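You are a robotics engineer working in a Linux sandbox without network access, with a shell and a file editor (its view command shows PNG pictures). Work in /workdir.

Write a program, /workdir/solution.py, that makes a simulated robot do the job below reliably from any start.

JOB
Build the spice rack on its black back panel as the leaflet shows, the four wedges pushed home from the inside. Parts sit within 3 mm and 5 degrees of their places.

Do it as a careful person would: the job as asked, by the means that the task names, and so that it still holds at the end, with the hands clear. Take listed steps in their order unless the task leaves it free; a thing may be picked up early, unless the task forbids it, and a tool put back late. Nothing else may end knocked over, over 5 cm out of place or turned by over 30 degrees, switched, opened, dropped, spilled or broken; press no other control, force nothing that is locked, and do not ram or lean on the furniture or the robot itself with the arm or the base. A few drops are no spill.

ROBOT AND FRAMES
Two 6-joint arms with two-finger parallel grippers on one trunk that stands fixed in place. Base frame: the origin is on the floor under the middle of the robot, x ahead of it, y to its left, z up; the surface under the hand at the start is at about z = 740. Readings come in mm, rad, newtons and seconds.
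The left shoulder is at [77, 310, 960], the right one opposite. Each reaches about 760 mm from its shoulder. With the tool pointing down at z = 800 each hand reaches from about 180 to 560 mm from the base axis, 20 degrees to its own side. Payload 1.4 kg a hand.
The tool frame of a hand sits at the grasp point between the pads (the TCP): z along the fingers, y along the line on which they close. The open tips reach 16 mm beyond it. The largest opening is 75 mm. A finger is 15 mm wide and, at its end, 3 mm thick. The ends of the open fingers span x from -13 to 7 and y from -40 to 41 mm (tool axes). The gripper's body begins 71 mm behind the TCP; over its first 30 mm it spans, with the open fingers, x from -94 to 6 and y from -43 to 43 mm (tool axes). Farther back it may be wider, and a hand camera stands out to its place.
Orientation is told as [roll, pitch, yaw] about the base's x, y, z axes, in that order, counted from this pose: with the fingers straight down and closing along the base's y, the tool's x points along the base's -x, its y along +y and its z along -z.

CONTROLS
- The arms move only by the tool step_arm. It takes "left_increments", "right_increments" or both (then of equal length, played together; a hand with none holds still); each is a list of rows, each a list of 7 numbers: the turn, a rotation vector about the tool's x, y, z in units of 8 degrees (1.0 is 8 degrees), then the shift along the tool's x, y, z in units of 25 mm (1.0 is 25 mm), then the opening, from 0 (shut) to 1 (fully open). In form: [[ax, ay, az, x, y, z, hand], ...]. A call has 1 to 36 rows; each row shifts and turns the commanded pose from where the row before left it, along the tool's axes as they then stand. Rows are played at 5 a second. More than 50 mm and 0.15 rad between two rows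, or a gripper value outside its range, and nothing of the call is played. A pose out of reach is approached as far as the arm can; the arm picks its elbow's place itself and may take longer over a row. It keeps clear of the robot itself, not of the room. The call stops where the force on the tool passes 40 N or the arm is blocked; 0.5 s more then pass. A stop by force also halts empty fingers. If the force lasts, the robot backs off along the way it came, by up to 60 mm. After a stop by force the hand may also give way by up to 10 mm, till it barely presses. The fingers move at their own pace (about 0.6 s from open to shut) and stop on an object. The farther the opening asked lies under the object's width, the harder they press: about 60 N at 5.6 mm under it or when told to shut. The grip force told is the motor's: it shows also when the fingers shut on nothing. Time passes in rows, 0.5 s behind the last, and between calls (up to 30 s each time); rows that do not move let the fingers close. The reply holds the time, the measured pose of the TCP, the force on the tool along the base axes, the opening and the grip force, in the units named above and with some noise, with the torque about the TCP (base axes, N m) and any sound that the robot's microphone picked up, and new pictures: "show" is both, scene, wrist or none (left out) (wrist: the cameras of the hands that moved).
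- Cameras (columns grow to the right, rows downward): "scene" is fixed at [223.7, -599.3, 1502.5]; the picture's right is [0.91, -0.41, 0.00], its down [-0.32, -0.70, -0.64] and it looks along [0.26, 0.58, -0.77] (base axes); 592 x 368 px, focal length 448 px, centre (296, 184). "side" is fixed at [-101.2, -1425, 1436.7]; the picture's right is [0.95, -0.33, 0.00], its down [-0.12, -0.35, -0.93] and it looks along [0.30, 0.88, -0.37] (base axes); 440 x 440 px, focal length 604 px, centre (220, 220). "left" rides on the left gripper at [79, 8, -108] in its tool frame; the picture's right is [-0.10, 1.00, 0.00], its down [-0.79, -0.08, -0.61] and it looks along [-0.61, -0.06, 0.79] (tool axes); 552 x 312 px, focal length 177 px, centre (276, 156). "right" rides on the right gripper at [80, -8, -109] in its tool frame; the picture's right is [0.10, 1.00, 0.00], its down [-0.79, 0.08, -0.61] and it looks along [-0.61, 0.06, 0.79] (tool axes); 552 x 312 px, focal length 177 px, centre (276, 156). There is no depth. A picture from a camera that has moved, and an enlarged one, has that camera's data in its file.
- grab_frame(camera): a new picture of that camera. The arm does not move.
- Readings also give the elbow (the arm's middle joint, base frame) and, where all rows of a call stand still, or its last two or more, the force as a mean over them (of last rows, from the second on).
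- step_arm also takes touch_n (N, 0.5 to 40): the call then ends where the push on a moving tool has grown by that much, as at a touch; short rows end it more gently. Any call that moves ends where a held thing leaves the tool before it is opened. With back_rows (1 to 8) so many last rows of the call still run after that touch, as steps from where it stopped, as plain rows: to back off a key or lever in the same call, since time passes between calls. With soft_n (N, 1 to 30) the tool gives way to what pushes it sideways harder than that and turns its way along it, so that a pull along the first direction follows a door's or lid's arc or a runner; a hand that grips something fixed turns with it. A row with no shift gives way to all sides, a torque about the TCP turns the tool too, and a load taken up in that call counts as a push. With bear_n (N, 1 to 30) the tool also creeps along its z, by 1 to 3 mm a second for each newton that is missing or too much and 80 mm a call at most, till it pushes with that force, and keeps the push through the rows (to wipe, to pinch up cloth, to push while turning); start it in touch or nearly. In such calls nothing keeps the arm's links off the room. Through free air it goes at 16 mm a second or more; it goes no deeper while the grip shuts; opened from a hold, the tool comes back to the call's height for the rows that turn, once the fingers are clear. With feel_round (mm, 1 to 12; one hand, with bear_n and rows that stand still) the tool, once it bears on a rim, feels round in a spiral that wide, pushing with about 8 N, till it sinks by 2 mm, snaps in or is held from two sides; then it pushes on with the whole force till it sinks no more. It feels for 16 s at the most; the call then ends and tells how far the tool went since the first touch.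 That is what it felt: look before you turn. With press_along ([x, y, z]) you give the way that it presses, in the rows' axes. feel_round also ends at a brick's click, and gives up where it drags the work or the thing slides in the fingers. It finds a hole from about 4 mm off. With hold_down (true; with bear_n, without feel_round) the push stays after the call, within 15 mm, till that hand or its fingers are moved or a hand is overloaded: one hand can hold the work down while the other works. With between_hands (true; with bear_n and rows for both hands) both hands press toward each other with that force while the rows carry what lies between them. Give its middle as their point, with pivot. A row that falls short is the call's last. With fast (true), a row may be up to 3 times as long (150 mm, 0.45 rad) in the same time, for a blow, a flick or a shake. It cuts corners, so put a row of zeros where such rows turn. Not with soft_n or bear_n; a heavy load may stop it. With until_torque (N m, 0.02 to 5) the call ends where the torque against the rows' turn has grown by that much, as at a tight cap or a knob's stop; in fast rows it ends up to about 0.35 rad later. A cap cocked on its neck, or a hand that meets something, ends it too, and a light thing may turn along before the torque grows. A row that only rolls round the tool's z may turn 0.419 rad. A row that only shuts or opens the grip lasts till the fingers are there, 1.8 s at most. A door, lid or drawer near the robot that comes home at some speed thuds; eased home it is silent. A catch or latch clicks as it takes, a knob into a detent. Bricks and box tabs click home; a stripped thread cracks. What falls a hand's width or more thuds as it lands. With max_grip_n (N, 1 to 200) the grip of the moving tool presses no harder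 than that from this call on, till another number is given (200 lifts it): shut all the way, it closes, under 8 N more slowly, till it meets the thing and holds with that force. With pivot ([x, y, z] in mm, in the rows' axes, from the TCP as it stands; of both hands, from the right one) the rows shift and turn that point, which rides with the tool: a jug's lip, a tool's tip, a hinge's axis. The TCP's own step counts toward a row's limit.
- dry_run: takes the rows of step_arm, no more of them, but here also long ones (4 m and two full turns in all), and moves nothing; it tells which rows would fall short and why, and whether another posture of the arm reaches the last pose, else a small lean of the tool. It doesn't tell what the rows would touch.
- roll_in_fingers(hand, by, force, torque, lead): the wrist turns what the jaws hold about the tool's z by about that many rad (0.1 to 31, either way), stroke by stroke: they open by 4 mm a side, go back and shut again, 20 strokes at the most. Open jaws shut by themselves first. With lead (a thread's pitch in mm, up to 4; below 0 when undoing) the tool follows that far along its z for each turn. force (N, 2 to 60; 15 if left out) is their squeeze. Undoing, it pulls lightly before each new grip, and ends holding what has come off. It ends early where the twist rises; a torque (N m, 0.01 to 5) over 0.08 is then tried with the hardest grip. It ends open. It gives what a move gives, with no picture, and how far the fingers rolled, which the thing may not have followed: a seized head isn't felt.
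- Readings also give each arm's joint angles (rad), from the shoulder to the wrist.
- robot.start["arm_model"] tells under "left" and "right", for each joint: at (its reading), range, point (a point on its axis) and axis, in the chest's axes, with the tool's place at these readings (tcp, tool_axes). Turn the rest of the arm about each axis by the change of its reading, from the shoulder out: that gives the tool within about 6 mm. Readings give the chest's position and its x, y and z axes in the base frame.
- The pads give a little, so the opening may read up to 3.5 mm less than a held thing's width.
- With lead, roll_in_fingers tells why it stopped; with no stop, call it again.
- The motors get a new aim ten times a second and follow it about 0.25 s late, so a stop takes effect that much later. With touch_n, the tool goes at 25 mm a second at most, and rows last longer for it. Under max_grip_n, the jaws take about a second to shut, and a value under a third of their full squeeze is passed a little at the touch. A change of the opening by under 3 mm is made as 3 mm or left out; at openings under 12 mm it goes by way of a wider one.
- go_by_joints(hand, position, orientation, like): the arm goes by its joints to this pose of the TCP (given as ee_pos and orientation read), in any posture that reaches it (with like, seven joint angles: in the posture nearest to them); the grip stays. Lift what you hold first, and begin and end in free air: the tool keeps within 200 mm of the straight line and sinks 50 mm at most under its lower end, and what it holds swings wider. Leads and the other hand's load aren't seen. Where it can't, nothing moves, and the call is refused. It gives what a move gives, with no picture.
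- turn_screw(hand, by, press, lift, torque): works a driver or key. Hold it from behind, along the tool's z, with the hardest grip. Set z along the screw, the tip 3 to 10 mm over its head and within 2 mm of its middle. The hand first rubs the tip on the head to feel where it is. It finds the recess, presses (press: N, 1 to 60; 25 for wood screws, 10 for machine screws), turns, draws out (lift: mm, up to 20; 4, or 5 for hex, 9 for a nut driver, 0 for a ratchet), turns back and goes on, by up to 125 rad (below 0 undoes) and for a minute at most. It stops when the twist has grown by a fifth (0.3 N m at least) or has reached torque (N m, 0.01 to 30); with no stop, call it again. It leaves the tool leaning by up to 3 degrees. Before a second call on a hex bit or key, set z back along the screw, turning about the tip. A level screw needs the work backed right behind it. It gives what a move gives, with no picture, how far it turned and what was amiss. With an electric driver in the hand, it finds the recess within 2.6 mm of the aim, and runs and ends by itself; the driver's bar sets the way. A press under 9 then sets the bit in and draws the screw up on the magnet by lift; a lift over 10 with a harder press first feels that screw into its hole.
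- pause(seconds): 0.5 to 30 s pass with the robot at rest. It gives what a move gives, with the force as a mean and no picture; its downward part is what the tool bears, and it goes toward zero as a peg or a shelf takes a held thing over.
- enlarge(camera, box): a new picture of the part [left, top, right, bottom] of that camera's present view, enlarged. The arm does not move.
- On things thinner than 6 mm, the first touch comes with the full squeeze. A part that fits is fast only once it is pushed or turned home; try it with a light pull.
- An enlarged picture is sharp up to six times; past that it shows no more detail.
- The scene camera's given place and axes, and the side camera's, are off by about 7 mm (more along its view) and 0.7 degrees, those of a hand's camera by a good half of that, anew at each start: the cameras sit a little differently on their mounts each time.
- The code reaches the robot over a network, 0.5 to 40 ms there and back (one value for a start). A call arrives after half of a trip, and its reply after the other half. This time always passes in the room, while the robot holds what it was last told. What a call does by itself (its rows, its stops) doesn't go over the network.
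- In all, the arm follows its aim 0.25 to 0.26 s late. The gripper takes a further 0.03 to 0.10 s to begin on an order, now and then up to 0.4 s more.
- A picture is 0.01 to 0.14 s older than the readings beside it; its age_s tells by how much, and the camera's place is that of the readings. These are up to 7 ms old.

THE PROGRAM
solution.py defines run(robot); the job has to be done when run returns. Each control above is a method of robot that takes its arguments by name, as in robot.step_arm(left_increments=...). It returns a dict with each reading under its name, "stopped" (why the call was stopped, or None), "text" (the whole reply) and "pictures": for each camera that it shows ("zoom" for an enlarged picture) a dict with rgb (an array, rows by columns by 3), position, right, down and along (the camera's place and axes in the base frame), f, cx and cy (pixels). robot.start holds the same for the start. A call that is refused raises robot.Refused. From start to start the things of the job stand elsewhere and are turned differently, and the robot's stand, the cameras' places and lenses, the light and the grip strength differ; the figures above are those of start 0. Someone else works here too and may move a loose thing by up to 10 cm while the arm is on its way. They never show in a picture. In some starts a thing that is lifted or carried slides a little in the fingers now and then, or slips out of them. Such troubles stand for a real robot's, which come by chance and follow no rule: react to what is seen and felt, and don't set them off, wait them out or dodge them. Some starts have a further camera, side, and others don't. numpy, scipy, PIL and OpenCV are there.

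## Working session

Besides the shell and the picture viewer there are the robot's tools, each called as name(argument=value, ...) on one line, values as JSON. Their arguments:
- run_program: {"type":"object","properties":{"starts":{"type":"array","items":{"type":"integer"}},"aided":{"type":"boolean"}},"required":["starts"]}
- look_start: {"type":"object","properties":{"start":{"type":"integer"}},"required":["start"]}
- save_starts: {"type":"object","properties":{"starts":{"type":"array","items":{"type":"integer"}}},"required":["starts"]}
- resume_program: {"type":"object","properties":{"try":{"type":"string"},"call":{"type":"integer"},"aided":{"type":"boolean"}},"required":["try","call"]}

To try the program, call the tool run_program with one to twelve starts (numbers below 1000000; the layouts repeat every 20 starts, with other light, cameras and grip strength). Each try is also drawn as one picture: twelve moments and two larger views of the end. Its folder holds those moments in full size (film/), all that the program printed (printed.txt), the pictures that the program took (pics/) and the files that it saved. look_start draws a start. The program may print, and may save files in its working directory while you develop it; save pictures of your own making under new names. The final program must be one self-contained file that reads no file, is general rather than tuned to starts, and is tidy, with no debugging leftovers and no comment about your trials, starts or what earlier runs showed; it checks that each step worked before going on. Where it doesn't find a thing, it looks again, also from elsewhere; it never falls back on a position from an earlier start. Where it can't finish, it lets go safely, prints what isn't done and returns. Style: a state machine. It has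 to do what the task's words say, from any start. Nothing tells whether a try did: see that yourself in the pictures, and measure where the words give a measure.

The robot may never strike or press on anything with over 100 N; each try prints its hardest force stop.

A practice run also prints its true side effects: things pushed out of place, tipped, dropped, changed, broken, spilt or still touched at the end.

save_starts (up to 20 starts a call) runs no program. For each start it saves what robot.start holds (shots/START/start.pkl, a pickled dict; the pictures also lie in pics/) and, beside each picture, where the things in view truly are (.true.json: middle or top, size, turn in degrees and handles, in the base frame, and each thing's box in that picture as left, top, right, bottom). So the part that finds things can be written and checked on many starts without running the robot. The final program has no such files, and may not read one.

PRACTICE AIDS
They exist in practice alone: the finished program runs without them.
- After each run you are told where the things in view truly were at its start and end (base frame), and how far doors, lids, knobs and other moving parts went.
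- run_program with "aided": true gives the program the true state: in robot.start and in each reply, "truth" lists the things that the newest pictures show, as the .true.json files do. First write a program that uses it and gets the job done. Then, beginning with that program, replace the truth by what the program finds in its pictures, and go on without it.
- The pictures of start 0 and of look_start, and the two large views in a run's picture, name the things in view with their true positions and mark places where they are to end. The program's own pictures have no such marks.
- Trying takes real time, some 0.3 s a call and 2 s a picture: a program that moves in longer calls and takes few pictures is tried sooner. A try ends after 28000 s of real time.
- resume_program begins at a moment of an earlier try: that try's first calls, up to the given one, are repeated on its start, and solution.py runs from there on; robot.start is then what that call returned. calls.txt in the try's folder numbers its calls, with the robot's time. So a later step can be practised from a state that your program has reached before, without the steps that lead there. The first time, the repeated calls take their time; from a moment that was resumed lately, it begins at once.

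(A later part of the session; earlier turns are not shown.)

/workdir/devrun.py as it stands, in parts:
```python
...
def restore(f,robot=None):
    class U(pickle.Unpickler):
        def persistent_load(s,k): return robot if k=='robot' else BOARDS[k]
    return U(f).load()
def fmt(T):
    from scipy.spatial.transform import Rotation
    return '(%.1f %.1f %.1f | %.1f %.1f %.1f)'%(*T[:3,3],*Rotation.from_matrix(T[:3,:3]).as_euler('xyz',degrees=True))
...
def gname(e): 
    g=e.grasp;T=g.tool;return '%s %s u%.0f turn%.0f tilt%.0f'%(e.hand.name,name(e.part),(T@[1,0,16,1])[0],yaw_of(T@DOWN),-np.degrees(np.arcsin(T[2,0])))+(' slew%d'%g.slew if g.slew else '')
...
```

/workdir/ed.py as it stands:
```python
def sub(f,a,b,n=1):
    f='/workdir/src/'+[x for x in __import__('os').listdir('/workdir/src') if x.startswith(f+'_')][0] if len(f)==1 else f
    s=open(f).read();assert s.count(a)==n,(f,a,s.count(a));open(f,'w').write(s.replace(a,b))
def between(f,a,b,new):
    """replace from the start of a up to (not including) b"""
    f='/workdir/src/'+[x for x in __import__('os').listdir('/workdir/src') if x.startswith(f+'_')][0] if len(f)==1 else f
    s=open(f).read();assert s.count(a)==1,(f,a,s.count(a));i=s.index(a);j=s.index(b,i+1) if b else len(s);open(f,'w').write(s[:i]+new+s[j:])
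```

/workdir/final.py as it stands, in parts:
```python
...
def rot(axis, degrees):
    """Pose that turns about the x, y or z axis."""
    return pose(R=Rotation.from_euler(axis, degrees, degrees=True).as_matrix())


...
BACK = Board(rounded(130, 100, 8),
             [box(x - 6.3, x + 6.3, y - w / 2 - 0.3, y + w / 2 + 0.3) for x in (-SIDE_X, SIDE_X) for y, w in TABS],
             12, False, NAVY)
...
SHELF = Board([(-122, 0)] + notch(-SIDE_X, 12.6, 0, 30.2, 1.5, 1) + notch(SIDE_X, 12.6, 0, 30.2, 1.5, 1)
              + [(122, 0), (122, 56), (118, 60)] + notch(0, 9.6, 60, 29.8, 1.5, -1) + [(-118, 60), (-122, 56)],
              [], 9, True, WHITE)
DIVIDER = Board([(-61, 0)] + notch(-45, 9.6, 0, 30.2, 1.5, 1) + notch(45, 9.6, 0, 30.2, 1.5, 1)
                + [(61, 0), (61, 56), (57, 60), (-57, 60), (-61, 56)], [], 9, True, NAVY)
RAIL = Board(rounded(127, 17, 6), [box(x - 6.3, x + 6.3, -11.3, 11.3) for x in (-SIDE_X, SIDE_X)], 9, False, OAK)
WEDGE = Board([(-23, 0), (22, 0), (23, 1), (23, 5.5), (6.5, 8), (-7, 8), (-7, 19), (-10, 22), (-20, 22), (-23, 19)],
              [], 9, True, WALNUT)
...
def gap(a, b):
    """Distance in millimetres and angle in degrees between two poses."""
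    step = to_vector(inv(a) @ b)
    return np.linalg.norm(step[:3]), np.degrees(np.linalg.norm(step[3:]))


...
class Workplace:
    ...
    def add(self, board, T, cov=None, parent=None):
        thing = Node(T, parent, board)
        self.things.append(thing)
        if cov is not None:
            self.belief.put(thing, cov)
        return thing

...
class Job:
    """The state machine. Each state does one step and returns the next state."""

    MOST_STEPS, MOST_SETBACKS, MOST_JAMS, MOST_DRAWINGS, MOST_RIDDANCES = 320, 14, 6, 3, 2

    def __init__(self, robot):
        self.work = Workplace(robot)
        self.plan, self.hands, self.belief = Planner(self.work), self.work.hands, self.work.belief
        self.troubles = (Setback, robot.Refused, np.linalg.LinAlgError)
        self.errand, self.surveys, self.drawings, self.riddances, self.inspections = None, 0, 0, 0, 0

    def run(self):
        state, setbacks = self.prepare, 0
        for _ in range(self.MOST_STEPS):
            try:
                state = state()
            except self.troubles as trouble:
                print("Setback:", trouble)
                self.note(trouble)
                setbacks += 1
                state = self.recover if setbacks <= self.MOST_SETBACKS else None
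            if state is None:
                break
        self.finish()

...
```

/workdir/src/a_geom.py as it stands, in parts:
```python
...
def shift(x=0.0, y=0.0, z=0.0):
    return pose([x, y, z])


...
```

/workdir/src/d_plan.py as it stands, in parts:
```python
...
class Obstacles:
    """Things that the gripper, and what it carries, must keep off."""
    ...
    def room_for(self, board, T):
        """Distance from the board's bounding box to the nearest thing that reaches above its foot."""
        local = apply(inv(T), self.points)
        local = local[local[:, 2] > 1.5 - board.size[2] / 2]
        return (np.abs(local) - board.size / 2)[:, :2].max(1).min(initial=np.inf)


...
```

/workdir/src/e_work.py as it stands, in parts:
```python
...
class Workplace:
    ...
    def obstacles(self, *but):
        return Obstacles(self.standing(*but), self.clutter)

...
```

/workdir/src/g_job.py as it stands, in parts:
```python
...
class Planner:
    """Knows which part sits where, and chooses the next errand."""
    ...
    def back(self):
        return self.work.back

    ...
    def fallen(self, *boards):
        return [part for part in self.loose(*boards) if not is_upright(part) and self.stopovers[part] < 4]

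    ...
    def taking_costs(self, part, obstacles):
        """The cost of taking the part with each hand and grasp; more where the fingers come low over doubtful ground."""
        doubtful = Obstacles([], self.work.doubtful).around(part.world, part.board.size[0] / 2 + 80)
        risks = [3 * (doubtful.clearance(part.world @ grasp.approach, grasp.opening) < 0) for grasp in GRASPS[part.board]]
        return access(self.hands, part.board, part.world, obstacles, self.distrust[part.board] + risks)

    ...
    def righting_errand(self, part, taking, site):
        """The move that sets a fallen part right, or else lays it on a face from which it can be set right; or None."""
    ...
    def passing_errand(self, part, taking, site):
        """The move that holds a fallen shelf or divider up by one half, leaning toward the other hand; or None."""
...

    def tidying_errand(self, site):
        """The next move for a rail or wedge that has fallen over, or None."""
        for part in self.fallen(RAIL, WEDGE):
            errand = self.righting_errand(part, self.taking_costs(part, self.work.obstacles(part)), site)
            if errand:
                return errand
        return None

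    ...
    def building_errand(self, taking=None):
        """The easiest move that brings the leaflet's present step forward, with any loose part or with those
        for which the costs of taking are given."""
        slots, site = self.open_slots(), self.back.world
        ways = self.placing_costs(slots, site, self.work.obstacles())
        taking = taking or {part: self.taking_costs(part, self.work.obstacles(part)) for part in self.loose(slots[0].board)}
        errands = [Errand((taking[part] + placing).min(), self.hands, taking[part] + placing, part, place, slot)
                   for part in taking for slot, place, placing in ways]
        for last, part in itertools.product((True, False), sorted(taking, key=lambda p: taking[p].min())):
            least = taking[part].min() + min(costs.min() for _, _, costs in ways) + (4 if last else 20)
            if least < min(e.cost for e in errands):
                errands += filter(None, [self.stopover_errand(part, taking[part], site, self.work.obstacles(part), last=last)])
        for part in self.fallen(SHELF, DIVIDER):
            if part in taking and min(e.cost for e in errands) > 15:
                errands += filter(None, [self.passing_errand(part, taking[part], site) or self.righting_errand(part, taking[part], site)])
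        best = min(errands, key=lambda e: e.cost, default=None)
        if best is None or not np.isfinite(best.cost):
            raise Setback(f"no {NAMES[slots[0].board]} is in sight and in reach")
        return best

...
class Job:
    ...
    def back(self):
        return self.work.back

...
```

```bash
cd /workdir; export OMP_NUM_THREADS=1 OPENBLAS_NUM_THREADS=1; cat > e20.py <<'E'
from ed import *
sub('g','''        """The next move for a rail or wedge that has fallen over, or None."""
        for part in self.fallen(RAIL, WEDGE):
            errand = self.righting_errand(part, self.taking_costs(part, self.work.obstacles(part)), site)
''','''        """The next move for a rail or wedge that has fallen over, or a shelf that has fallen onto the rack; or None."""
        on_the_rack = [part for part in self.fallen(SHELF) if Obstacles([part]).room_for(BACK, self.back.world) < 0]
        for part in self.fallen(RAIL, WEDGE) + on_the_rack:
            errand = self.salvage_errand(part, self.taking_costs(part, self.work.obstacles(part)), site)
''')
sub('g','''    def tidying_errand(self, site):''','''    def salvage_errand(self, part, taking, site):
        passing = self.passing_errand(part, taking, site) if part.board in (SHELF, DIVIDER) else None
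        return passing or self.righting_errand(part, taking, site)

    def tidying_errand(self, site):''')
sub('g','[self.passing_errand(part, taking[part], site) or self.righting_errand(part, taking[part], site)]','[self.salvage_errand(part, taking[part], site)]')
E
python3 e20.py; (timeout 100 python3 mock.py 7 > v/a.txt 2>&1 &) ; for r in 039 040 042 043 044; do echo -n "$r: "; for d in runs/${r}_start*; do echo -n "$(tail -1 $d/calls.txt | awk '{print $1"/"int($2)}') "; done; echo; done; cat > t54.py <<'E'
from devrun import *
for s in (180,186):
    S=restore(open(f'runs/046_start{s}/S2.pkl','rb'));W=S.work
    W.add(SHELF,shift(426,-180,766)@rot('z',-179)@rot('x',50) if s==180 else shift(413,-170,765)@rot('z',-1)@rot('x',-130))
    P=Planner(W)
    for t in W.things:
        if t.parent is W.back:
            sl,pl=min(((sl,pl) for sl in P.slots if sl.board is t.board and not sl.part for pl in sl.places),key=lambda x:sum(gap(x[1],t.local)));sl.part,sl.place=t,pl
    print([Obstacles([p]).room_for(BACK,W.back.world) for p in P.fallen(SHELF)]);e=P.tidying_errand(W.back.world);print(e and (gname(e),e.cost,fmt(e.target)))
E
timeout 60 python3 t54.py; grep -n "time_s\|self.clock\|self.time" src/*.py; cat build.py; sleep 25; cat v/a.txt
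```

```text
039: 1192/1256 1069/1121 1073/1094 965/970 1060/1110 1275/1279 994/1030 1062/1087 1157/1228 972/966 
040: 922/906 1050/1046 924/943 869/844 926/1005 1101/1166 1037/1050 900/853 982/950 934/953 1156/1238 1049/1127 
042: 950/896 998/937 953/909 873/842 937/862 958/924 958/967 1027/1002 959/890 935/898 918/896 1064/1124 
043: 1554/1683 1253/1234 1252/1233 1187/1074 1125/1073 827/1063 1276/1220 1432/1439 1189/1145 1018/1005 
044: 942/841 983/932 902/831 997/973 1094/1102 974/918 883/788 883/814 928/859 848/750 964/899 1044/1002 
[np.float64(-12.651001086762875)]
('right shelf u113 turn180 tilt-0', np.float64(22.81263161470412), '(340.0 -50.0 940.0 | 45.0 0.0 -160.0)')
[np.float64(-20.72665112089193)]
None
import glob
text=''.join(open(f).read() for f in sorted(glob.glob('/workdir/src/*_*.py')))
head='''"""Builds the spice rack: sides, shelves, divider, rails and wedges go onto the back panel in the leaflet's order."""
'''
open('/workdir/final.py','w').write(head+text+'''

def run(robot):
    Job(robot).run()
''')
```

```bash
cd /workdir; cat v/a.txt; cat src/a_geom.py src/c_arm.py | cut -c1-170 | sed -n '1,60p;250,620p'
```

```text
import collections
import contextlib
import itertools

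import cv2
import numpy as np
from scipy.ndimage import gaussian_filter
from scipy.spatial import ConvexHull, cKDTree
from scipy.spatial.transform import Rotation

# ---------------------------------------------------------------- poses


def rot(axis, degrees):
    """Pose that turns about the x, y or z axis."""
    return pose(R=Rotation.from_euler(axis, degrees, degrees=True).as_matrix())


def shift(x=0.0, y=0.0, z=0.0):
    return pose([x, y, z])


def pose(p=(0.0, 0.0, 0.0), R=np.eye(3)):
    T = np.eye(4)
    T[:3, :3], T[:3, 3] = R, p
    return T


def squared(R):
    """The rotation nearest to a rounded one."""
    return Rotation.from_matrix(R).as_matrix()


def inv(T):
    return pose(-T[:3, :3].T @ T[:3, 3], T[:3, :3].T)


def apply(T, points):
    return np.asarray(points, float) @ T[:3, :3].T + T[:3, 3]


def turn_of(R):
    return cv2.Rodrigues(np.ascontiguousarray(R[:3, :3]))[0].ravel()


def from_turn(v):
    return cv2.Rodrigues(np.asarray(v, float))[0]


def from_vector(v):
    """Pose from a shift and a rotation vector."""
    return pose(v[:3], from_turn(v[3:]))


def to_vector(T):
    return np.r_[T[:3, 3], Rotation.from_matrix(T[:3, :3]).as_rotvec()]


def adjoint(T):
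    """Carries a small shift and turn from the frame at pose T into the frame that T is given in."""
NAMES = {BACK: "back panel", SIDE: "side panel", SHELF: "shelf", DIVIDER: "divider", RAIL: "rail", WEDGE: "wedge"}


# ---------------------------------------------------------------- arms and hands

def box_distance(points, boxes):
    """Distance of each point from the nearest of some boxes, given by their low and high corners."""
    outside = np.maximum(boxes[:, 0] - points[..., None, :], points[..., None, :] - boxes[:, 1])
    return np.linalg.norm(outside.clip(0), axis=-1).min(-1, initial=np.inf)


class Linkage:
    """Kinematics of one arm, for single postures and for stacks of them."""

    STRAIGHT_ELBOW = 0.24
    MASSES = (1.4, 1.0, 0.45, 0.4, 0.9)
    PLATFORM = np.array([[(-200, -470, 794), (157, 470, 857)]])
    # Spheres round the hand: x, y, z, radius, and the way that they go as the fingers open.
    HAND = np.array([(87, 0, -121, 16, 0), (45, 0, -121, 12, 0), (-15, 0, -5, 22, 0), (-42, 0, -130, 45, 0), (-42, 0, -190, 50, 0)]
                    + [sphere for x in (6.5, -44, -94) for way in (-1, 1)
                       for sphere in ((x, 24 * way, -60, 18, way), (x, 43 * way, -95, 11, 0), (x / 2, 14 * way, -33, 18, way))])

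    def __init__(self, model, chest):
        self.used = [k for k, (low, high) in enumerate(model["range"]) if high > low]
        self.at, self.range = np.array(model["at"])[self.used], np.array(model["range"])[self.used]
        self.range[2, 0] = self.STRAIGHT_ELBOW + 0.15
        self.points = apply(chest, np.array(model["point"])[self.used])
        self.axes = np.array(model["axis"])[self.used] @ chest[:3, :3].T
        self.axes /= np.linalg.norm(self.axes, axis=1)[:, None]
        self.sense = np.sign(self.axes[0, 2])
        self.tool = chest @ pose(model["tcp"], squared(np.array(model["tool_axes"]).T))
        self.twists = np.zeros((6, 4, 4))
        self.twists[:, :3, :3] = np.cross(np.eye(3), self.axes[:, None])
        self.twists[:, :3, 3] = np.cross(self.points, self.axes)

    def _walk(self, q):
        T, points, axes = np.broadcast_to(np.eye(4), q.shape[:-1] + (4, 4)), [], []
        for k, S in enumerate(self.twists):
            points.append(T[..., :3, :3] @ self.points[k] + T[..., :3, 3])
            axes.append(T[..., :3, :3] @ self.axes[k])
            angle = (q[..., k] - self.at[k])[..., None, None]
            T = T @ (np.eye(4) + np.sin(angle) * S + (1 - np.cos(angle)) * (S @ S))
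        return T @ self.tool, np.stack(points, -2), np.stack(axes, -2)

    def forward(self, q):
        return self._walk(q)[0]

    def jacobian(self, q):
        """The tool's pose, and how it shifts and turns in its own axes with each joint."""
        T, points, axes = self._walk(q)
        R = T[..., :3, :3]
        return T, np.concatenate([np.cross(axes, T[..., None, :3, 3] - points) @ R, axes @ R], -1).swapaxes(-1, -2)

    def load(self, q):
        """Torque of the arm's own weight on each joint, in N m."""
        T, p, axes = self._walk(q)
        centres = [(p[..., 1, :] + p[..., 2, :]) / 2, (p[..., 2, :] + p[..., 3, :]) / 2, p[..., 3, :], p[..., 4, :],
                   (p[..., 5, :] + T[..., :3, :] @ [-40, 0, -40, 1]) / 2]
        return sum((np.cross(centre[..., None, :] - p, [0, 0, -9.81e-3 * mass]) * axes).sum(-1) * (np.arange(6) <= k + 1)
                   for k, (centre, mass) in enumerate(zip(centres, self.MASSES)))

    def solve(self, targets):
        """Elbow-up joint angles for a stack of tool poses, and which of the poses they reach."""
        away = targets[:, :2, :] @ [-40, 0, -150, 1] - self.points[0, :2]
        heading = np.arctan2(away[:, 1], away[:, 0])
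        yaw = np.arctan2(-targets[:, 0, 1], targets[:, 1, 1])
        q = np.c_[self.sense * heading, np.tile([0.6, 1.4, 0.9, np.pi / 2], (len(targets), 1)), self.sense * (heading - yaw)]
        scale = np.array([1, 1, 1, 200, 200, 200])
        for _ in range(18):
            T, J = self.jacobian(q)
            back = T[:, :3, :3].swapaxes(1, 2)
            miss = np.c_[(back @ (targets - T)[:, :3, 3:])[..., 0],
                         Rotation.from_matrix(back @ targets[:, :3, :3]).as_rotvec()] * scale
            if np.abs(miss).max() < 0.01:
                break
            J = J * scale[:, None]
            step = np.linalg.solve(J.swapaxes(1, 2) @ J + 30 * np.eye(6), J.swapaxes(1, 2) @ miss[..., None])[..., 0]
            q = q + step / np.maximum(1, np.abs(step).max(1, keepdims=True) / 0.5)
            q[:, 2] = np.maximum(q[:, 2], self.STRAIGHT_ELBOW + 0.05)
        q[:, 5] = np.radians(wrap(np.degrees(q[:, 5])))
        return q, np.abs(miss).max(1) < 0.5

    def spheres(self, q, opening=0.0):
        """Centres and radii of spheres round the hand, and then round the wrist and the forearm."""
        T, joints, axes = self._walk(q)
        hand = self.HAND[:, :3] + np.multiply.outer(np.divide(opening, 2), self.HAND[:, 4:] * [0, 1, 0])
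        forearm = joints[..., 2:3, :] + np.linspace(0, 1, 6)[:, None] * (joints[..., 3:4, :] - joints[..., 2:3, :])
        hand = hand @ T[..., :3, :3].swapaxes(-1, -2) + T[..., None, :3, 3]
        return np.concatenate([hand, (joints - 22 * self.sense * axes)[..., 4:5, :], forearm], -2), np.r_[self.HAND[:, 3], 50, [42] * 6]

    def body_clearance(self, q, opening):
        """Distance of the hand from the robot's platform, from the arms' feet on it and from its own upper arm."""
        p, joints = self.spheres(q, opening)[0][..., :len(self.HAND), :], self._walk(q)[1]
        foot = np.array([[self.points[1] - [0, 0, 100], self.points[1] + [0, 0, 30]]])
        shoulder, upper_arm = joints[..., 1:2, :], joints[..., 2:3, :] - joints[..., 1:2, :]
        along = (((p - shoulder) * upper_arm).sum(-1) / (upper_arm ** 2).sum(-1)).clip(0, 1)
        limbs = np.minimum(box_distance(p, np.vstack([foot, foot * [1, -1, 1]])),
                           np.linalg.norm(p - shoulder - along[..., None] * upper_arm, axis=-1))
        return (np.minimum(box_distance(p, self.PLATFORM) - 2, limbs - 52) - self.HAND[:, 3]).min(-1)

    def margin(self, q):
        return np.minimum(q - self.range[:, 0], self.range[:, 1] - q).min(-1)


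class Solid:
    """A convex piece of the gripper, and the distance that it should keep from things."""

    def __init__(self, corners, margin):
        self.corners, self.margin = np.array(corners, float), margin
        self.planes = np.unique(ConvexHull(self.corners).equations.round(4), axis=0)

    def distance(self, points):
        return (points @ self.planes[:, :3].T + self.planes[:, 3]).max(1)


def block(xs, ys, zs):
    return [(x, y, z) for x in xs for y in ys for z in zs]


TIP = 16.0
FINGER = [Solid(block((6.5, -5), (0, 2.5), [TIP]) + block((6.5, -30), (0, 6.5), [-11]), 1.5),
          Solid(block((6.5, -30), (0, 6.5), [-11]) + block((6.5, -66), (0, 20), [-45]), 2.5),
          Solid(block((6.5, -66), (0, 20), [-45]) + block((6.5, -94), (0, 24), (-55, -71)), 5)]
PALM = Solid(block((6.5, -94), (-43, 43), (-68, -130)), 6)
CAMERA = Solid(block((74, 101), (-22, 22), (-107, -135)) + block([6.5], (-22, 22), (-100, -130)), 10)
WRIST = Solid(block((20, -104), (-62, 62), (-130, -230)), 6)


class FingerFit(Fit):
    """Finds how a hand's camera sits on its mount from the outline of the hand's own fingers."""

    # Start and end of each edge of one finger, and the way from it to the background.
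    EDGES = [((5.4, 3.2, 13.6), (8.6, 6.2, -16.4), (0, 1, 0)), ((8.6, 6.2, -16.4), (9.0, 18.3, -46.4), (0, 1, 0)),
             ((-6.9, -0.45, 12.6), (-42.3, 1.6, -26.4), (0, -1, 0)), ((5.4, 0.5, 14.6), (5.4, 1.3, 14.6), (1, 0, 1))]

    def __init__(self, hand, view):
        self.fingers = Node(np.eye(4), hand.frame)
        hand.belief.put(self.fingers, spread(0.4, 0.25))
        super().__init__(hand.belief, [self.fingers], [], [view])
        edges = np.array(self.EDGES) + np.array([[0, hand.width / 2, 0], [0, hand.width / 2, 0], [0, 0, 0]])
        self.lines = np.vstack([edges, edges * [1, -1, 1]])

    def outline(self, view, thing, spacing):
        counts = [16, 16, 16, 3] * 2
        edge = np.repeat(np.arange(8), counts)
        s = np.concatenate([np.linspace(0.1, 0.9, n) for n in counts])[:, None]
        a, b, out = self.lines[edge].swapaxes(0, 1)
        points = apply(thing.world, a + s * (b - a))
        pixels = view.project(points)
        run = view.project(apply(thing.world, b)) - view.project(apply(thing.world, a))
        normals = run[:, ::-1] * [1, -1] / np.hypot(*run.T)[:, None]
        outside = view.project(points + out @ thing.world[:3, :3].T) - pixels
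        normals *= np.sign((normals * outside).sum(1))[:, None]
        keep = view.shows(pixels)
        return points[keep], pixels[keep], normals[keep], np.tile([NAVY, UNKNOWN], (keep.sum(), 1)), edge[keep]


def camera_pose(picture):
    return pose(picture["position"], squared(np.c_[picture["right"], picture["down"], picture["along"]]))


def between(start, end, fractions):
    """Poses on the straight way from one pose to another."""
    step = to_vector(inv(start) @ end)
    return [start @ from_vector(step * f) for f in fractions]


def gap(a, b):
    """Distance in millimetres and angle in degrees between two poses."""
    step = to_vector(inv(a) @ b)
    return np.linalg.norm(step[:3]), np.degrees(np.linalg.norm(step[3:]))


class Hand:
    """One arm with its gripper and camera. Poses given to it are true poses: it allows for the difference
    between the motors' readings and the real tool, which it learns from every picture."""

    FULL_OPENING = 75.0
    JITTER = spread(0.8, 0.18)
    STIFFNESS = np.array([300.0, 300.0, 300.0, 12.0, 12.0, 10.0])

    def __init__(self, robot, name, belief):
        start = robot.start
        self.robot, self.name, self.belief = robot, name, belief
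        self.side = 1 if name == "left" else -1
        chest = pose(start["chest position"], squared(np.array(start["chest axes"]).T))
        self.linkage = Linkage(start["arm_model"][name], chest)
        self._expect_errors()
        self.frame, self.residual = Node(np.eye(4)), np.eye(4)
        self.held, self.grasp, self.overhead = None, None, np.zeros((0, 2, 3))
        self._read(start)
        self.aim, self.opening = self.read, min(self.width, self.FULL_OPENING)
        self.told_mount = inv(self.read) @ camera_pose(start["pictures"][name])
        self.camera = Node(self.told_mount, self.frame)
        belief.put(self.camera, spread([3, 3, 5], 0.25))

    def _expect_errors(self):
        """Joint offsets, sag under the arm's weight and a shift of its base, which cancel in the home posture."""
        self.offsets, self.sag = Numbers(np.radians([0, 0, -1, 0, 0, 0])), Numbers(np.radians([0, 0.04, 0.2, 0.28, 0.75, 0]))
        self.belief.put(self.offsets, np.diag(np.radians([0.6, 0.6, 1.1, 2.4, 1.7, 2.2]) ** 2))
        self.belief.put(self.sag, np.diag(np.radians([0.001, 0.03, 0.05, 0.15, 0.3, 0.3]) ** 2))
        self.home = shift(300, self.side * 310, 990) @ DOWN
        q = self.linkage.solve(self.home[None])[0][0]
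        gain = -self.linkage.jacobian(q)[1] * np.c_[[1, 1, 1, 0, 0, 0]]
        self.base = Node(self.home @ from_vector(gain @ self._bend(q)) @ rot("y", -0.6))
        self.belief.put(self.base, spread(2.5, 0.35), [(self.offsets, gain), (self.sag, gain * self.linkage.load(q))])

    def _read(self, reply):
        turn = Rotation.from_euler("xyz", reply[self.name + "_orientation"]).as_matrix()
        self.read = pose(reply[self.name + "_ee_pos"], turn) @ DOWN
        self.q = np.array(reply[self.name + "_joint angles"])[self.linkage.used]
        self.width, self.force = reply[self.name + "_width"], np.array(reply[self.name + "_ft_force"])
        self.update_pose()

    def update_pose(self):
        self.frame.local = self.read @ self.error_at(self.q) @ self.residual

    def _bend(self, q):
        return self.offsets.value + self.sag.value * self.linkage.load(q)

    def error_at(self, q):
        return inv(self.linkage.forward(q)) @ self.pose_at(q)

    @property
    def pose(self):
        return self.frame.local

    def pose_at(self, q):
        return self.base.local @ inv(self.home) @ self.linkage.forward(q + self._bend(q))

    def room_at(self, q, opening):
        """Distance of the arm from the robot's body and from what hangs over the bench."""
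        centres, radii = self.linkage.spheres(q + self._bend(q), opening)
        overhead = box_distance(apply(self.base.local @ inv(self.home), centres), self.overhead) - radii
        return np.minimum(self.linkage.body_clearance(q, opening), overhead.min(-1) - 13)

    def postures(self, targets, opening=0.0):
        """Joint readings for a stack of tool poses, and their margin to limits of any kind (below 0: out of reach)."""
        q, reached = self.linkage.solve(self.home @ inv(self.base.local) @ np.asarray(targets))
        q = q - self._bend(q)
        return q, np.where(reached, np.minimum(self.linkage.margin(q), 0.06 + self.room_at(q, opening) / 100), -1.0)

    def _reading_for(self, target, push=None):
        """What to ask of the motors so that the tool is at the target while it pushes with (force, point)."""
        q = self.postures([target])[0][0]
        reading = target @ inv(self.error_at(q) @ self.residual)
        if push is None:
            return reading
        force, point = push[0] @ target[:3, :3], apply(inv(target), push[1])
        torques = np.r_[force, np.cross(point, force)] @ self.linkage.jacobian(q)[1] / 1000
        give = torques * (1 / self.STIFFNESS + self.sag.value.clip(0))
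        return reading @ inv(self.linkage.forward(q)) @ self.linkage.forward(q + give)

    def _play(self, readings):
        """Sends the tool through poses as the motors read them."""
        for first in range(0, len(readings), 36):
            rows = []
            for reading in readings[first:first + 36]:
                step = to_vector(inv(self.aim) @ reading)
                rows.append([*np.degrees(step[3:]) / 8, *step[:3] / 25, self.opening / self.FULL_OPENING])
                self.aim = reading
            reply = self.robot.step_arm(**{self.name + "_increments": np.round(rows, 5).tolist()}, show="none")
            self._read(reply)
            if reply["stopped"] or "out of reach" in reply["text"]:
                (distance, angle), self.aim = gap(self.aim, self.read), self.read
                if reply["stopped"]:
                    raise Setback(f"the {self.name} arm was stopped: {reply['stopped']}")
                if distance > 25 or angle > 10:
                    raise OutOfReach(f"the {self.name} arm fell short")

    def glide(self, *targets, speed=60.0, pushes=None):
        """Moves along straight lines through the targets, at about this many millimetres a second."""
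        readings = [self.aim]
        for target, push in zip(targets, pushes or itertools.repeat(None)):
            end = self._reading_for(target, push)
            distance, angle = gap(readings[-1], end)
            count = int(np.ceil(max(distance, 4 * angle, 0.1) / (speed / 5)))
            readings += between(readings[-1], end, np.arange(1, count + 1) / count)
        self._play(readings[1:])

    def follow(self, route):
        """Moves through a dense route of postures."""
        self.aim = self.read
        self._play(list(self.linkage.forward(route)))

    def settle(self, target, mm=1.0, degrees=0.5, tries=3):
        """Corrects the tool's place until it rests at the target, or on something."""
        for _ in range(tries):
            distance, angle = gap(self.pose, target)
            if distance < mm and angle < degrees or self.is_bearing():
                break
            self.allow_for_lag(0.8)
            self.glide(target, speed=100)

    def allow_for_lag(self, share):
        """Makes later moves ask for more by this share of what the tool now trails its command."""
        self.aim = between(self.aim, self.read, [share])[0]

    def lower_until_touch(self):
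        down = self.read[:3, :3].T @ [0, 0, -8 / 25]
        rows = [[0, 0, 0, *down.tolist(), self.opening / self.FULL_OPENING]] * int(min(36, (self.pose[2, 3] - BENCH_Z) / 8))
        self._read(self.robot.step_arm(**{self.name + "_increments": rows}, touch_n=6, show="none"))
        self.aim = self.read

    def grip(self, opening):
        self.opening = opening
        self._play([self.aim] * 2)

    def is_bearing(self):
        return self.force[2] > 7

    def is_holding(self):
        return -4 < self.width - self.grasp.width < 2

    def keep_correction(self):
        self.residual = inv(self.read @ self.error_at(self.q)) @ self.pose

    def outlines(self):
        """The corners of the gripper's pieces, in the tool's frame."""
        fingers = [(s.corners + [0, self.width / 2, 0]) * [1, way, 1] for s in FINGER for way in (-1, 1)]
        return fingers + [PALM.corners]

    def shoot(self, *others):
        """Takes a picture, in which the other hands may be in the way."""
        picture = self.robot.grab_frame(camera=self.name)["pictures"][self.name]
        self.read, self.residual = camera_pose(picture) @ inv(self.told_mount), np.eye(4)
        screens = [apply(hand.pose, corners) for hand in others for corners in hand.outlines() + [CAMERA.corners, WRIST.corners]]
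        return Shot(self, picture, screens)

    def enlarged(self, box):
        return self.robot.enlarge(camera=self.name, box=box)["pictures"]["zoom"]


class Shot:
    """A picture from a hand's camera, with the posture that it was taken in."""

    def __init__(self, hand, picture, screens):
        self.hand, self.picture, self.screens = hand, picture, screens
        self.q, self.read, self.outlines = hand.q, hand.read, hand.outlines()

    def tool(self):
        return self.read @ self.hand.error_at(self.q)

    def _view(self, picture, camera):
        view = View(picture, camera)
        tool = camera.world @ inv(self.hand.camera.local)
        view.hide([apply(tool, corners) for corners in self.outlines] + self.screens, view.f / 110)
        return view

    def view(self):
        """The view from the hand's own camera node, with the hand's frame put where it was, so that a fit corrects it."""
        hand = self.hand
        hand.frame.local = self.tool()
        gain = hand.linkage.jacobian(self.q)[1]
        hand.belief.put(hand.frame, hand.JITTER, [(hand.offsets, gain), (hand.sag, gain * hand.linkage.load(self.q)),
                                                  (hand.base, adjoint(inv(hand.pose) @ hand.base.local))])
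        return self._view(self.picture, hand.camera)

    def close_up(self, box):
        return self._view(self.hand.enlarged(box), self.hand.camera)

    def fixed_view(self):
        """The view from a camera node of its own, placed as well as is known now."""
        return self._view(self.picture, Node(self.tool() @ self.hand.camera.local))
```

```bash
cd /workdir; export OMP_NUM_THREADS=1 OPENBLAS_NUM_THREADS=1; cat v/a.txt; cat > e21.py <<'E'
from ed import *
sub('c','''        self.width, self.force = reply[self.name + "_width"], np.array(reply[self.name + "_ft_force"])
''','''        self.width, self.force = reply[self.name + "_width"], np.array(reply[self.name + "_ft_force"])
        self.time = reply["time_s"]
''')
sub('g','''    MOST_STEPS, MOST_SETBACKS, MOST_JAMS, MOST_DRAWINGS, MOST_RIDDANCES = 320, 14, 6, 3, 2
''','''    MOST_STEPS, MOST_SECONDS = 320, 1900
    MOST_SETBACKS, MOST_JAMS, MOST_DRAWINGS, MOST_RIDDANCES = 14, 6, 3, 2
''')
sub('g','''            if state is None:
                break
''','''            if state is None or any(hand.time > self.MOST_SECONDS for hand in self.hands):
                break
''')
E
python3 e21.py; python3 build.py; cp final.py solution.py; python3 -c "import solution; print('import ok')"; grep -nE "open\(|pickle|print\(|TODO|truth|\bstart [0-9]|run [0-9]" solution.py; awk 'length>140' solution.py | wc -l; wc -l solution.py; pkill -f mock.py; (timeout 130 python3 mock.py 9 > v/a.txt 2>&1 &  timeout 130 python3 mock.py 12 > v/b.txt 2>&1; wait); cat v/a.txt v/b.txt; rm -rf src_047; cp -r src src_047
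```

```text
The spice rack is built.
7 49s Rra>(336,-296,-59)5t16 Rba>(402,-28,-89)2t10 Lsi1t8 Lsi3t24 Rsh1t8 Rsh1t8 Ldi1t8 Rra1t8 Lra6t16 Lwe2t4 Lwe2t12 Rwe>(360,-280,89)4t8 Rwe1t4 Rwe>(360,-280,89)5t8 Rwe1t8
import ok
2308:                print("Setback:", trouble)
2663:        print("Not done: " + ", ".join(f"{n} x {name}" for name, n in undone.items()) if undone else "The spice rack is built.")
1
2667 solution.py
The spice rack is built.
9 57s Rra>(440,-400,180)5t8 Lra>(268,-200,-90)6t16 Rba>(402,-28,-89)2t10 Lsi1t8 Lsi3t24 Rsh1t8 Rsh1t8 Ldi1t8 Rra1t8 Rra1t8 Rwe1t8 Lwe1t8 Lwe>(268,-40,-90)7t38 Rwe2t8 Rwe>(360,200,-149)8t32s32 Lwe2t8
The spice rack is built.
12 57s Lra>(340,244,59)5t8 Rra>(440,-332,180)5t8 Rba>(402,-28,-89)2t10 Lsi1t8 Lsi3t24 Rsh1t8 Rsh1t8 Ldi1t8 Rra1t8 Lra2t16 Lwe1t8 Rwe1t8 Rwe>(360,-280,89)4t8 Rwe2t8 Lwe>(360,280,-90)7t16 Lwe2t8
```

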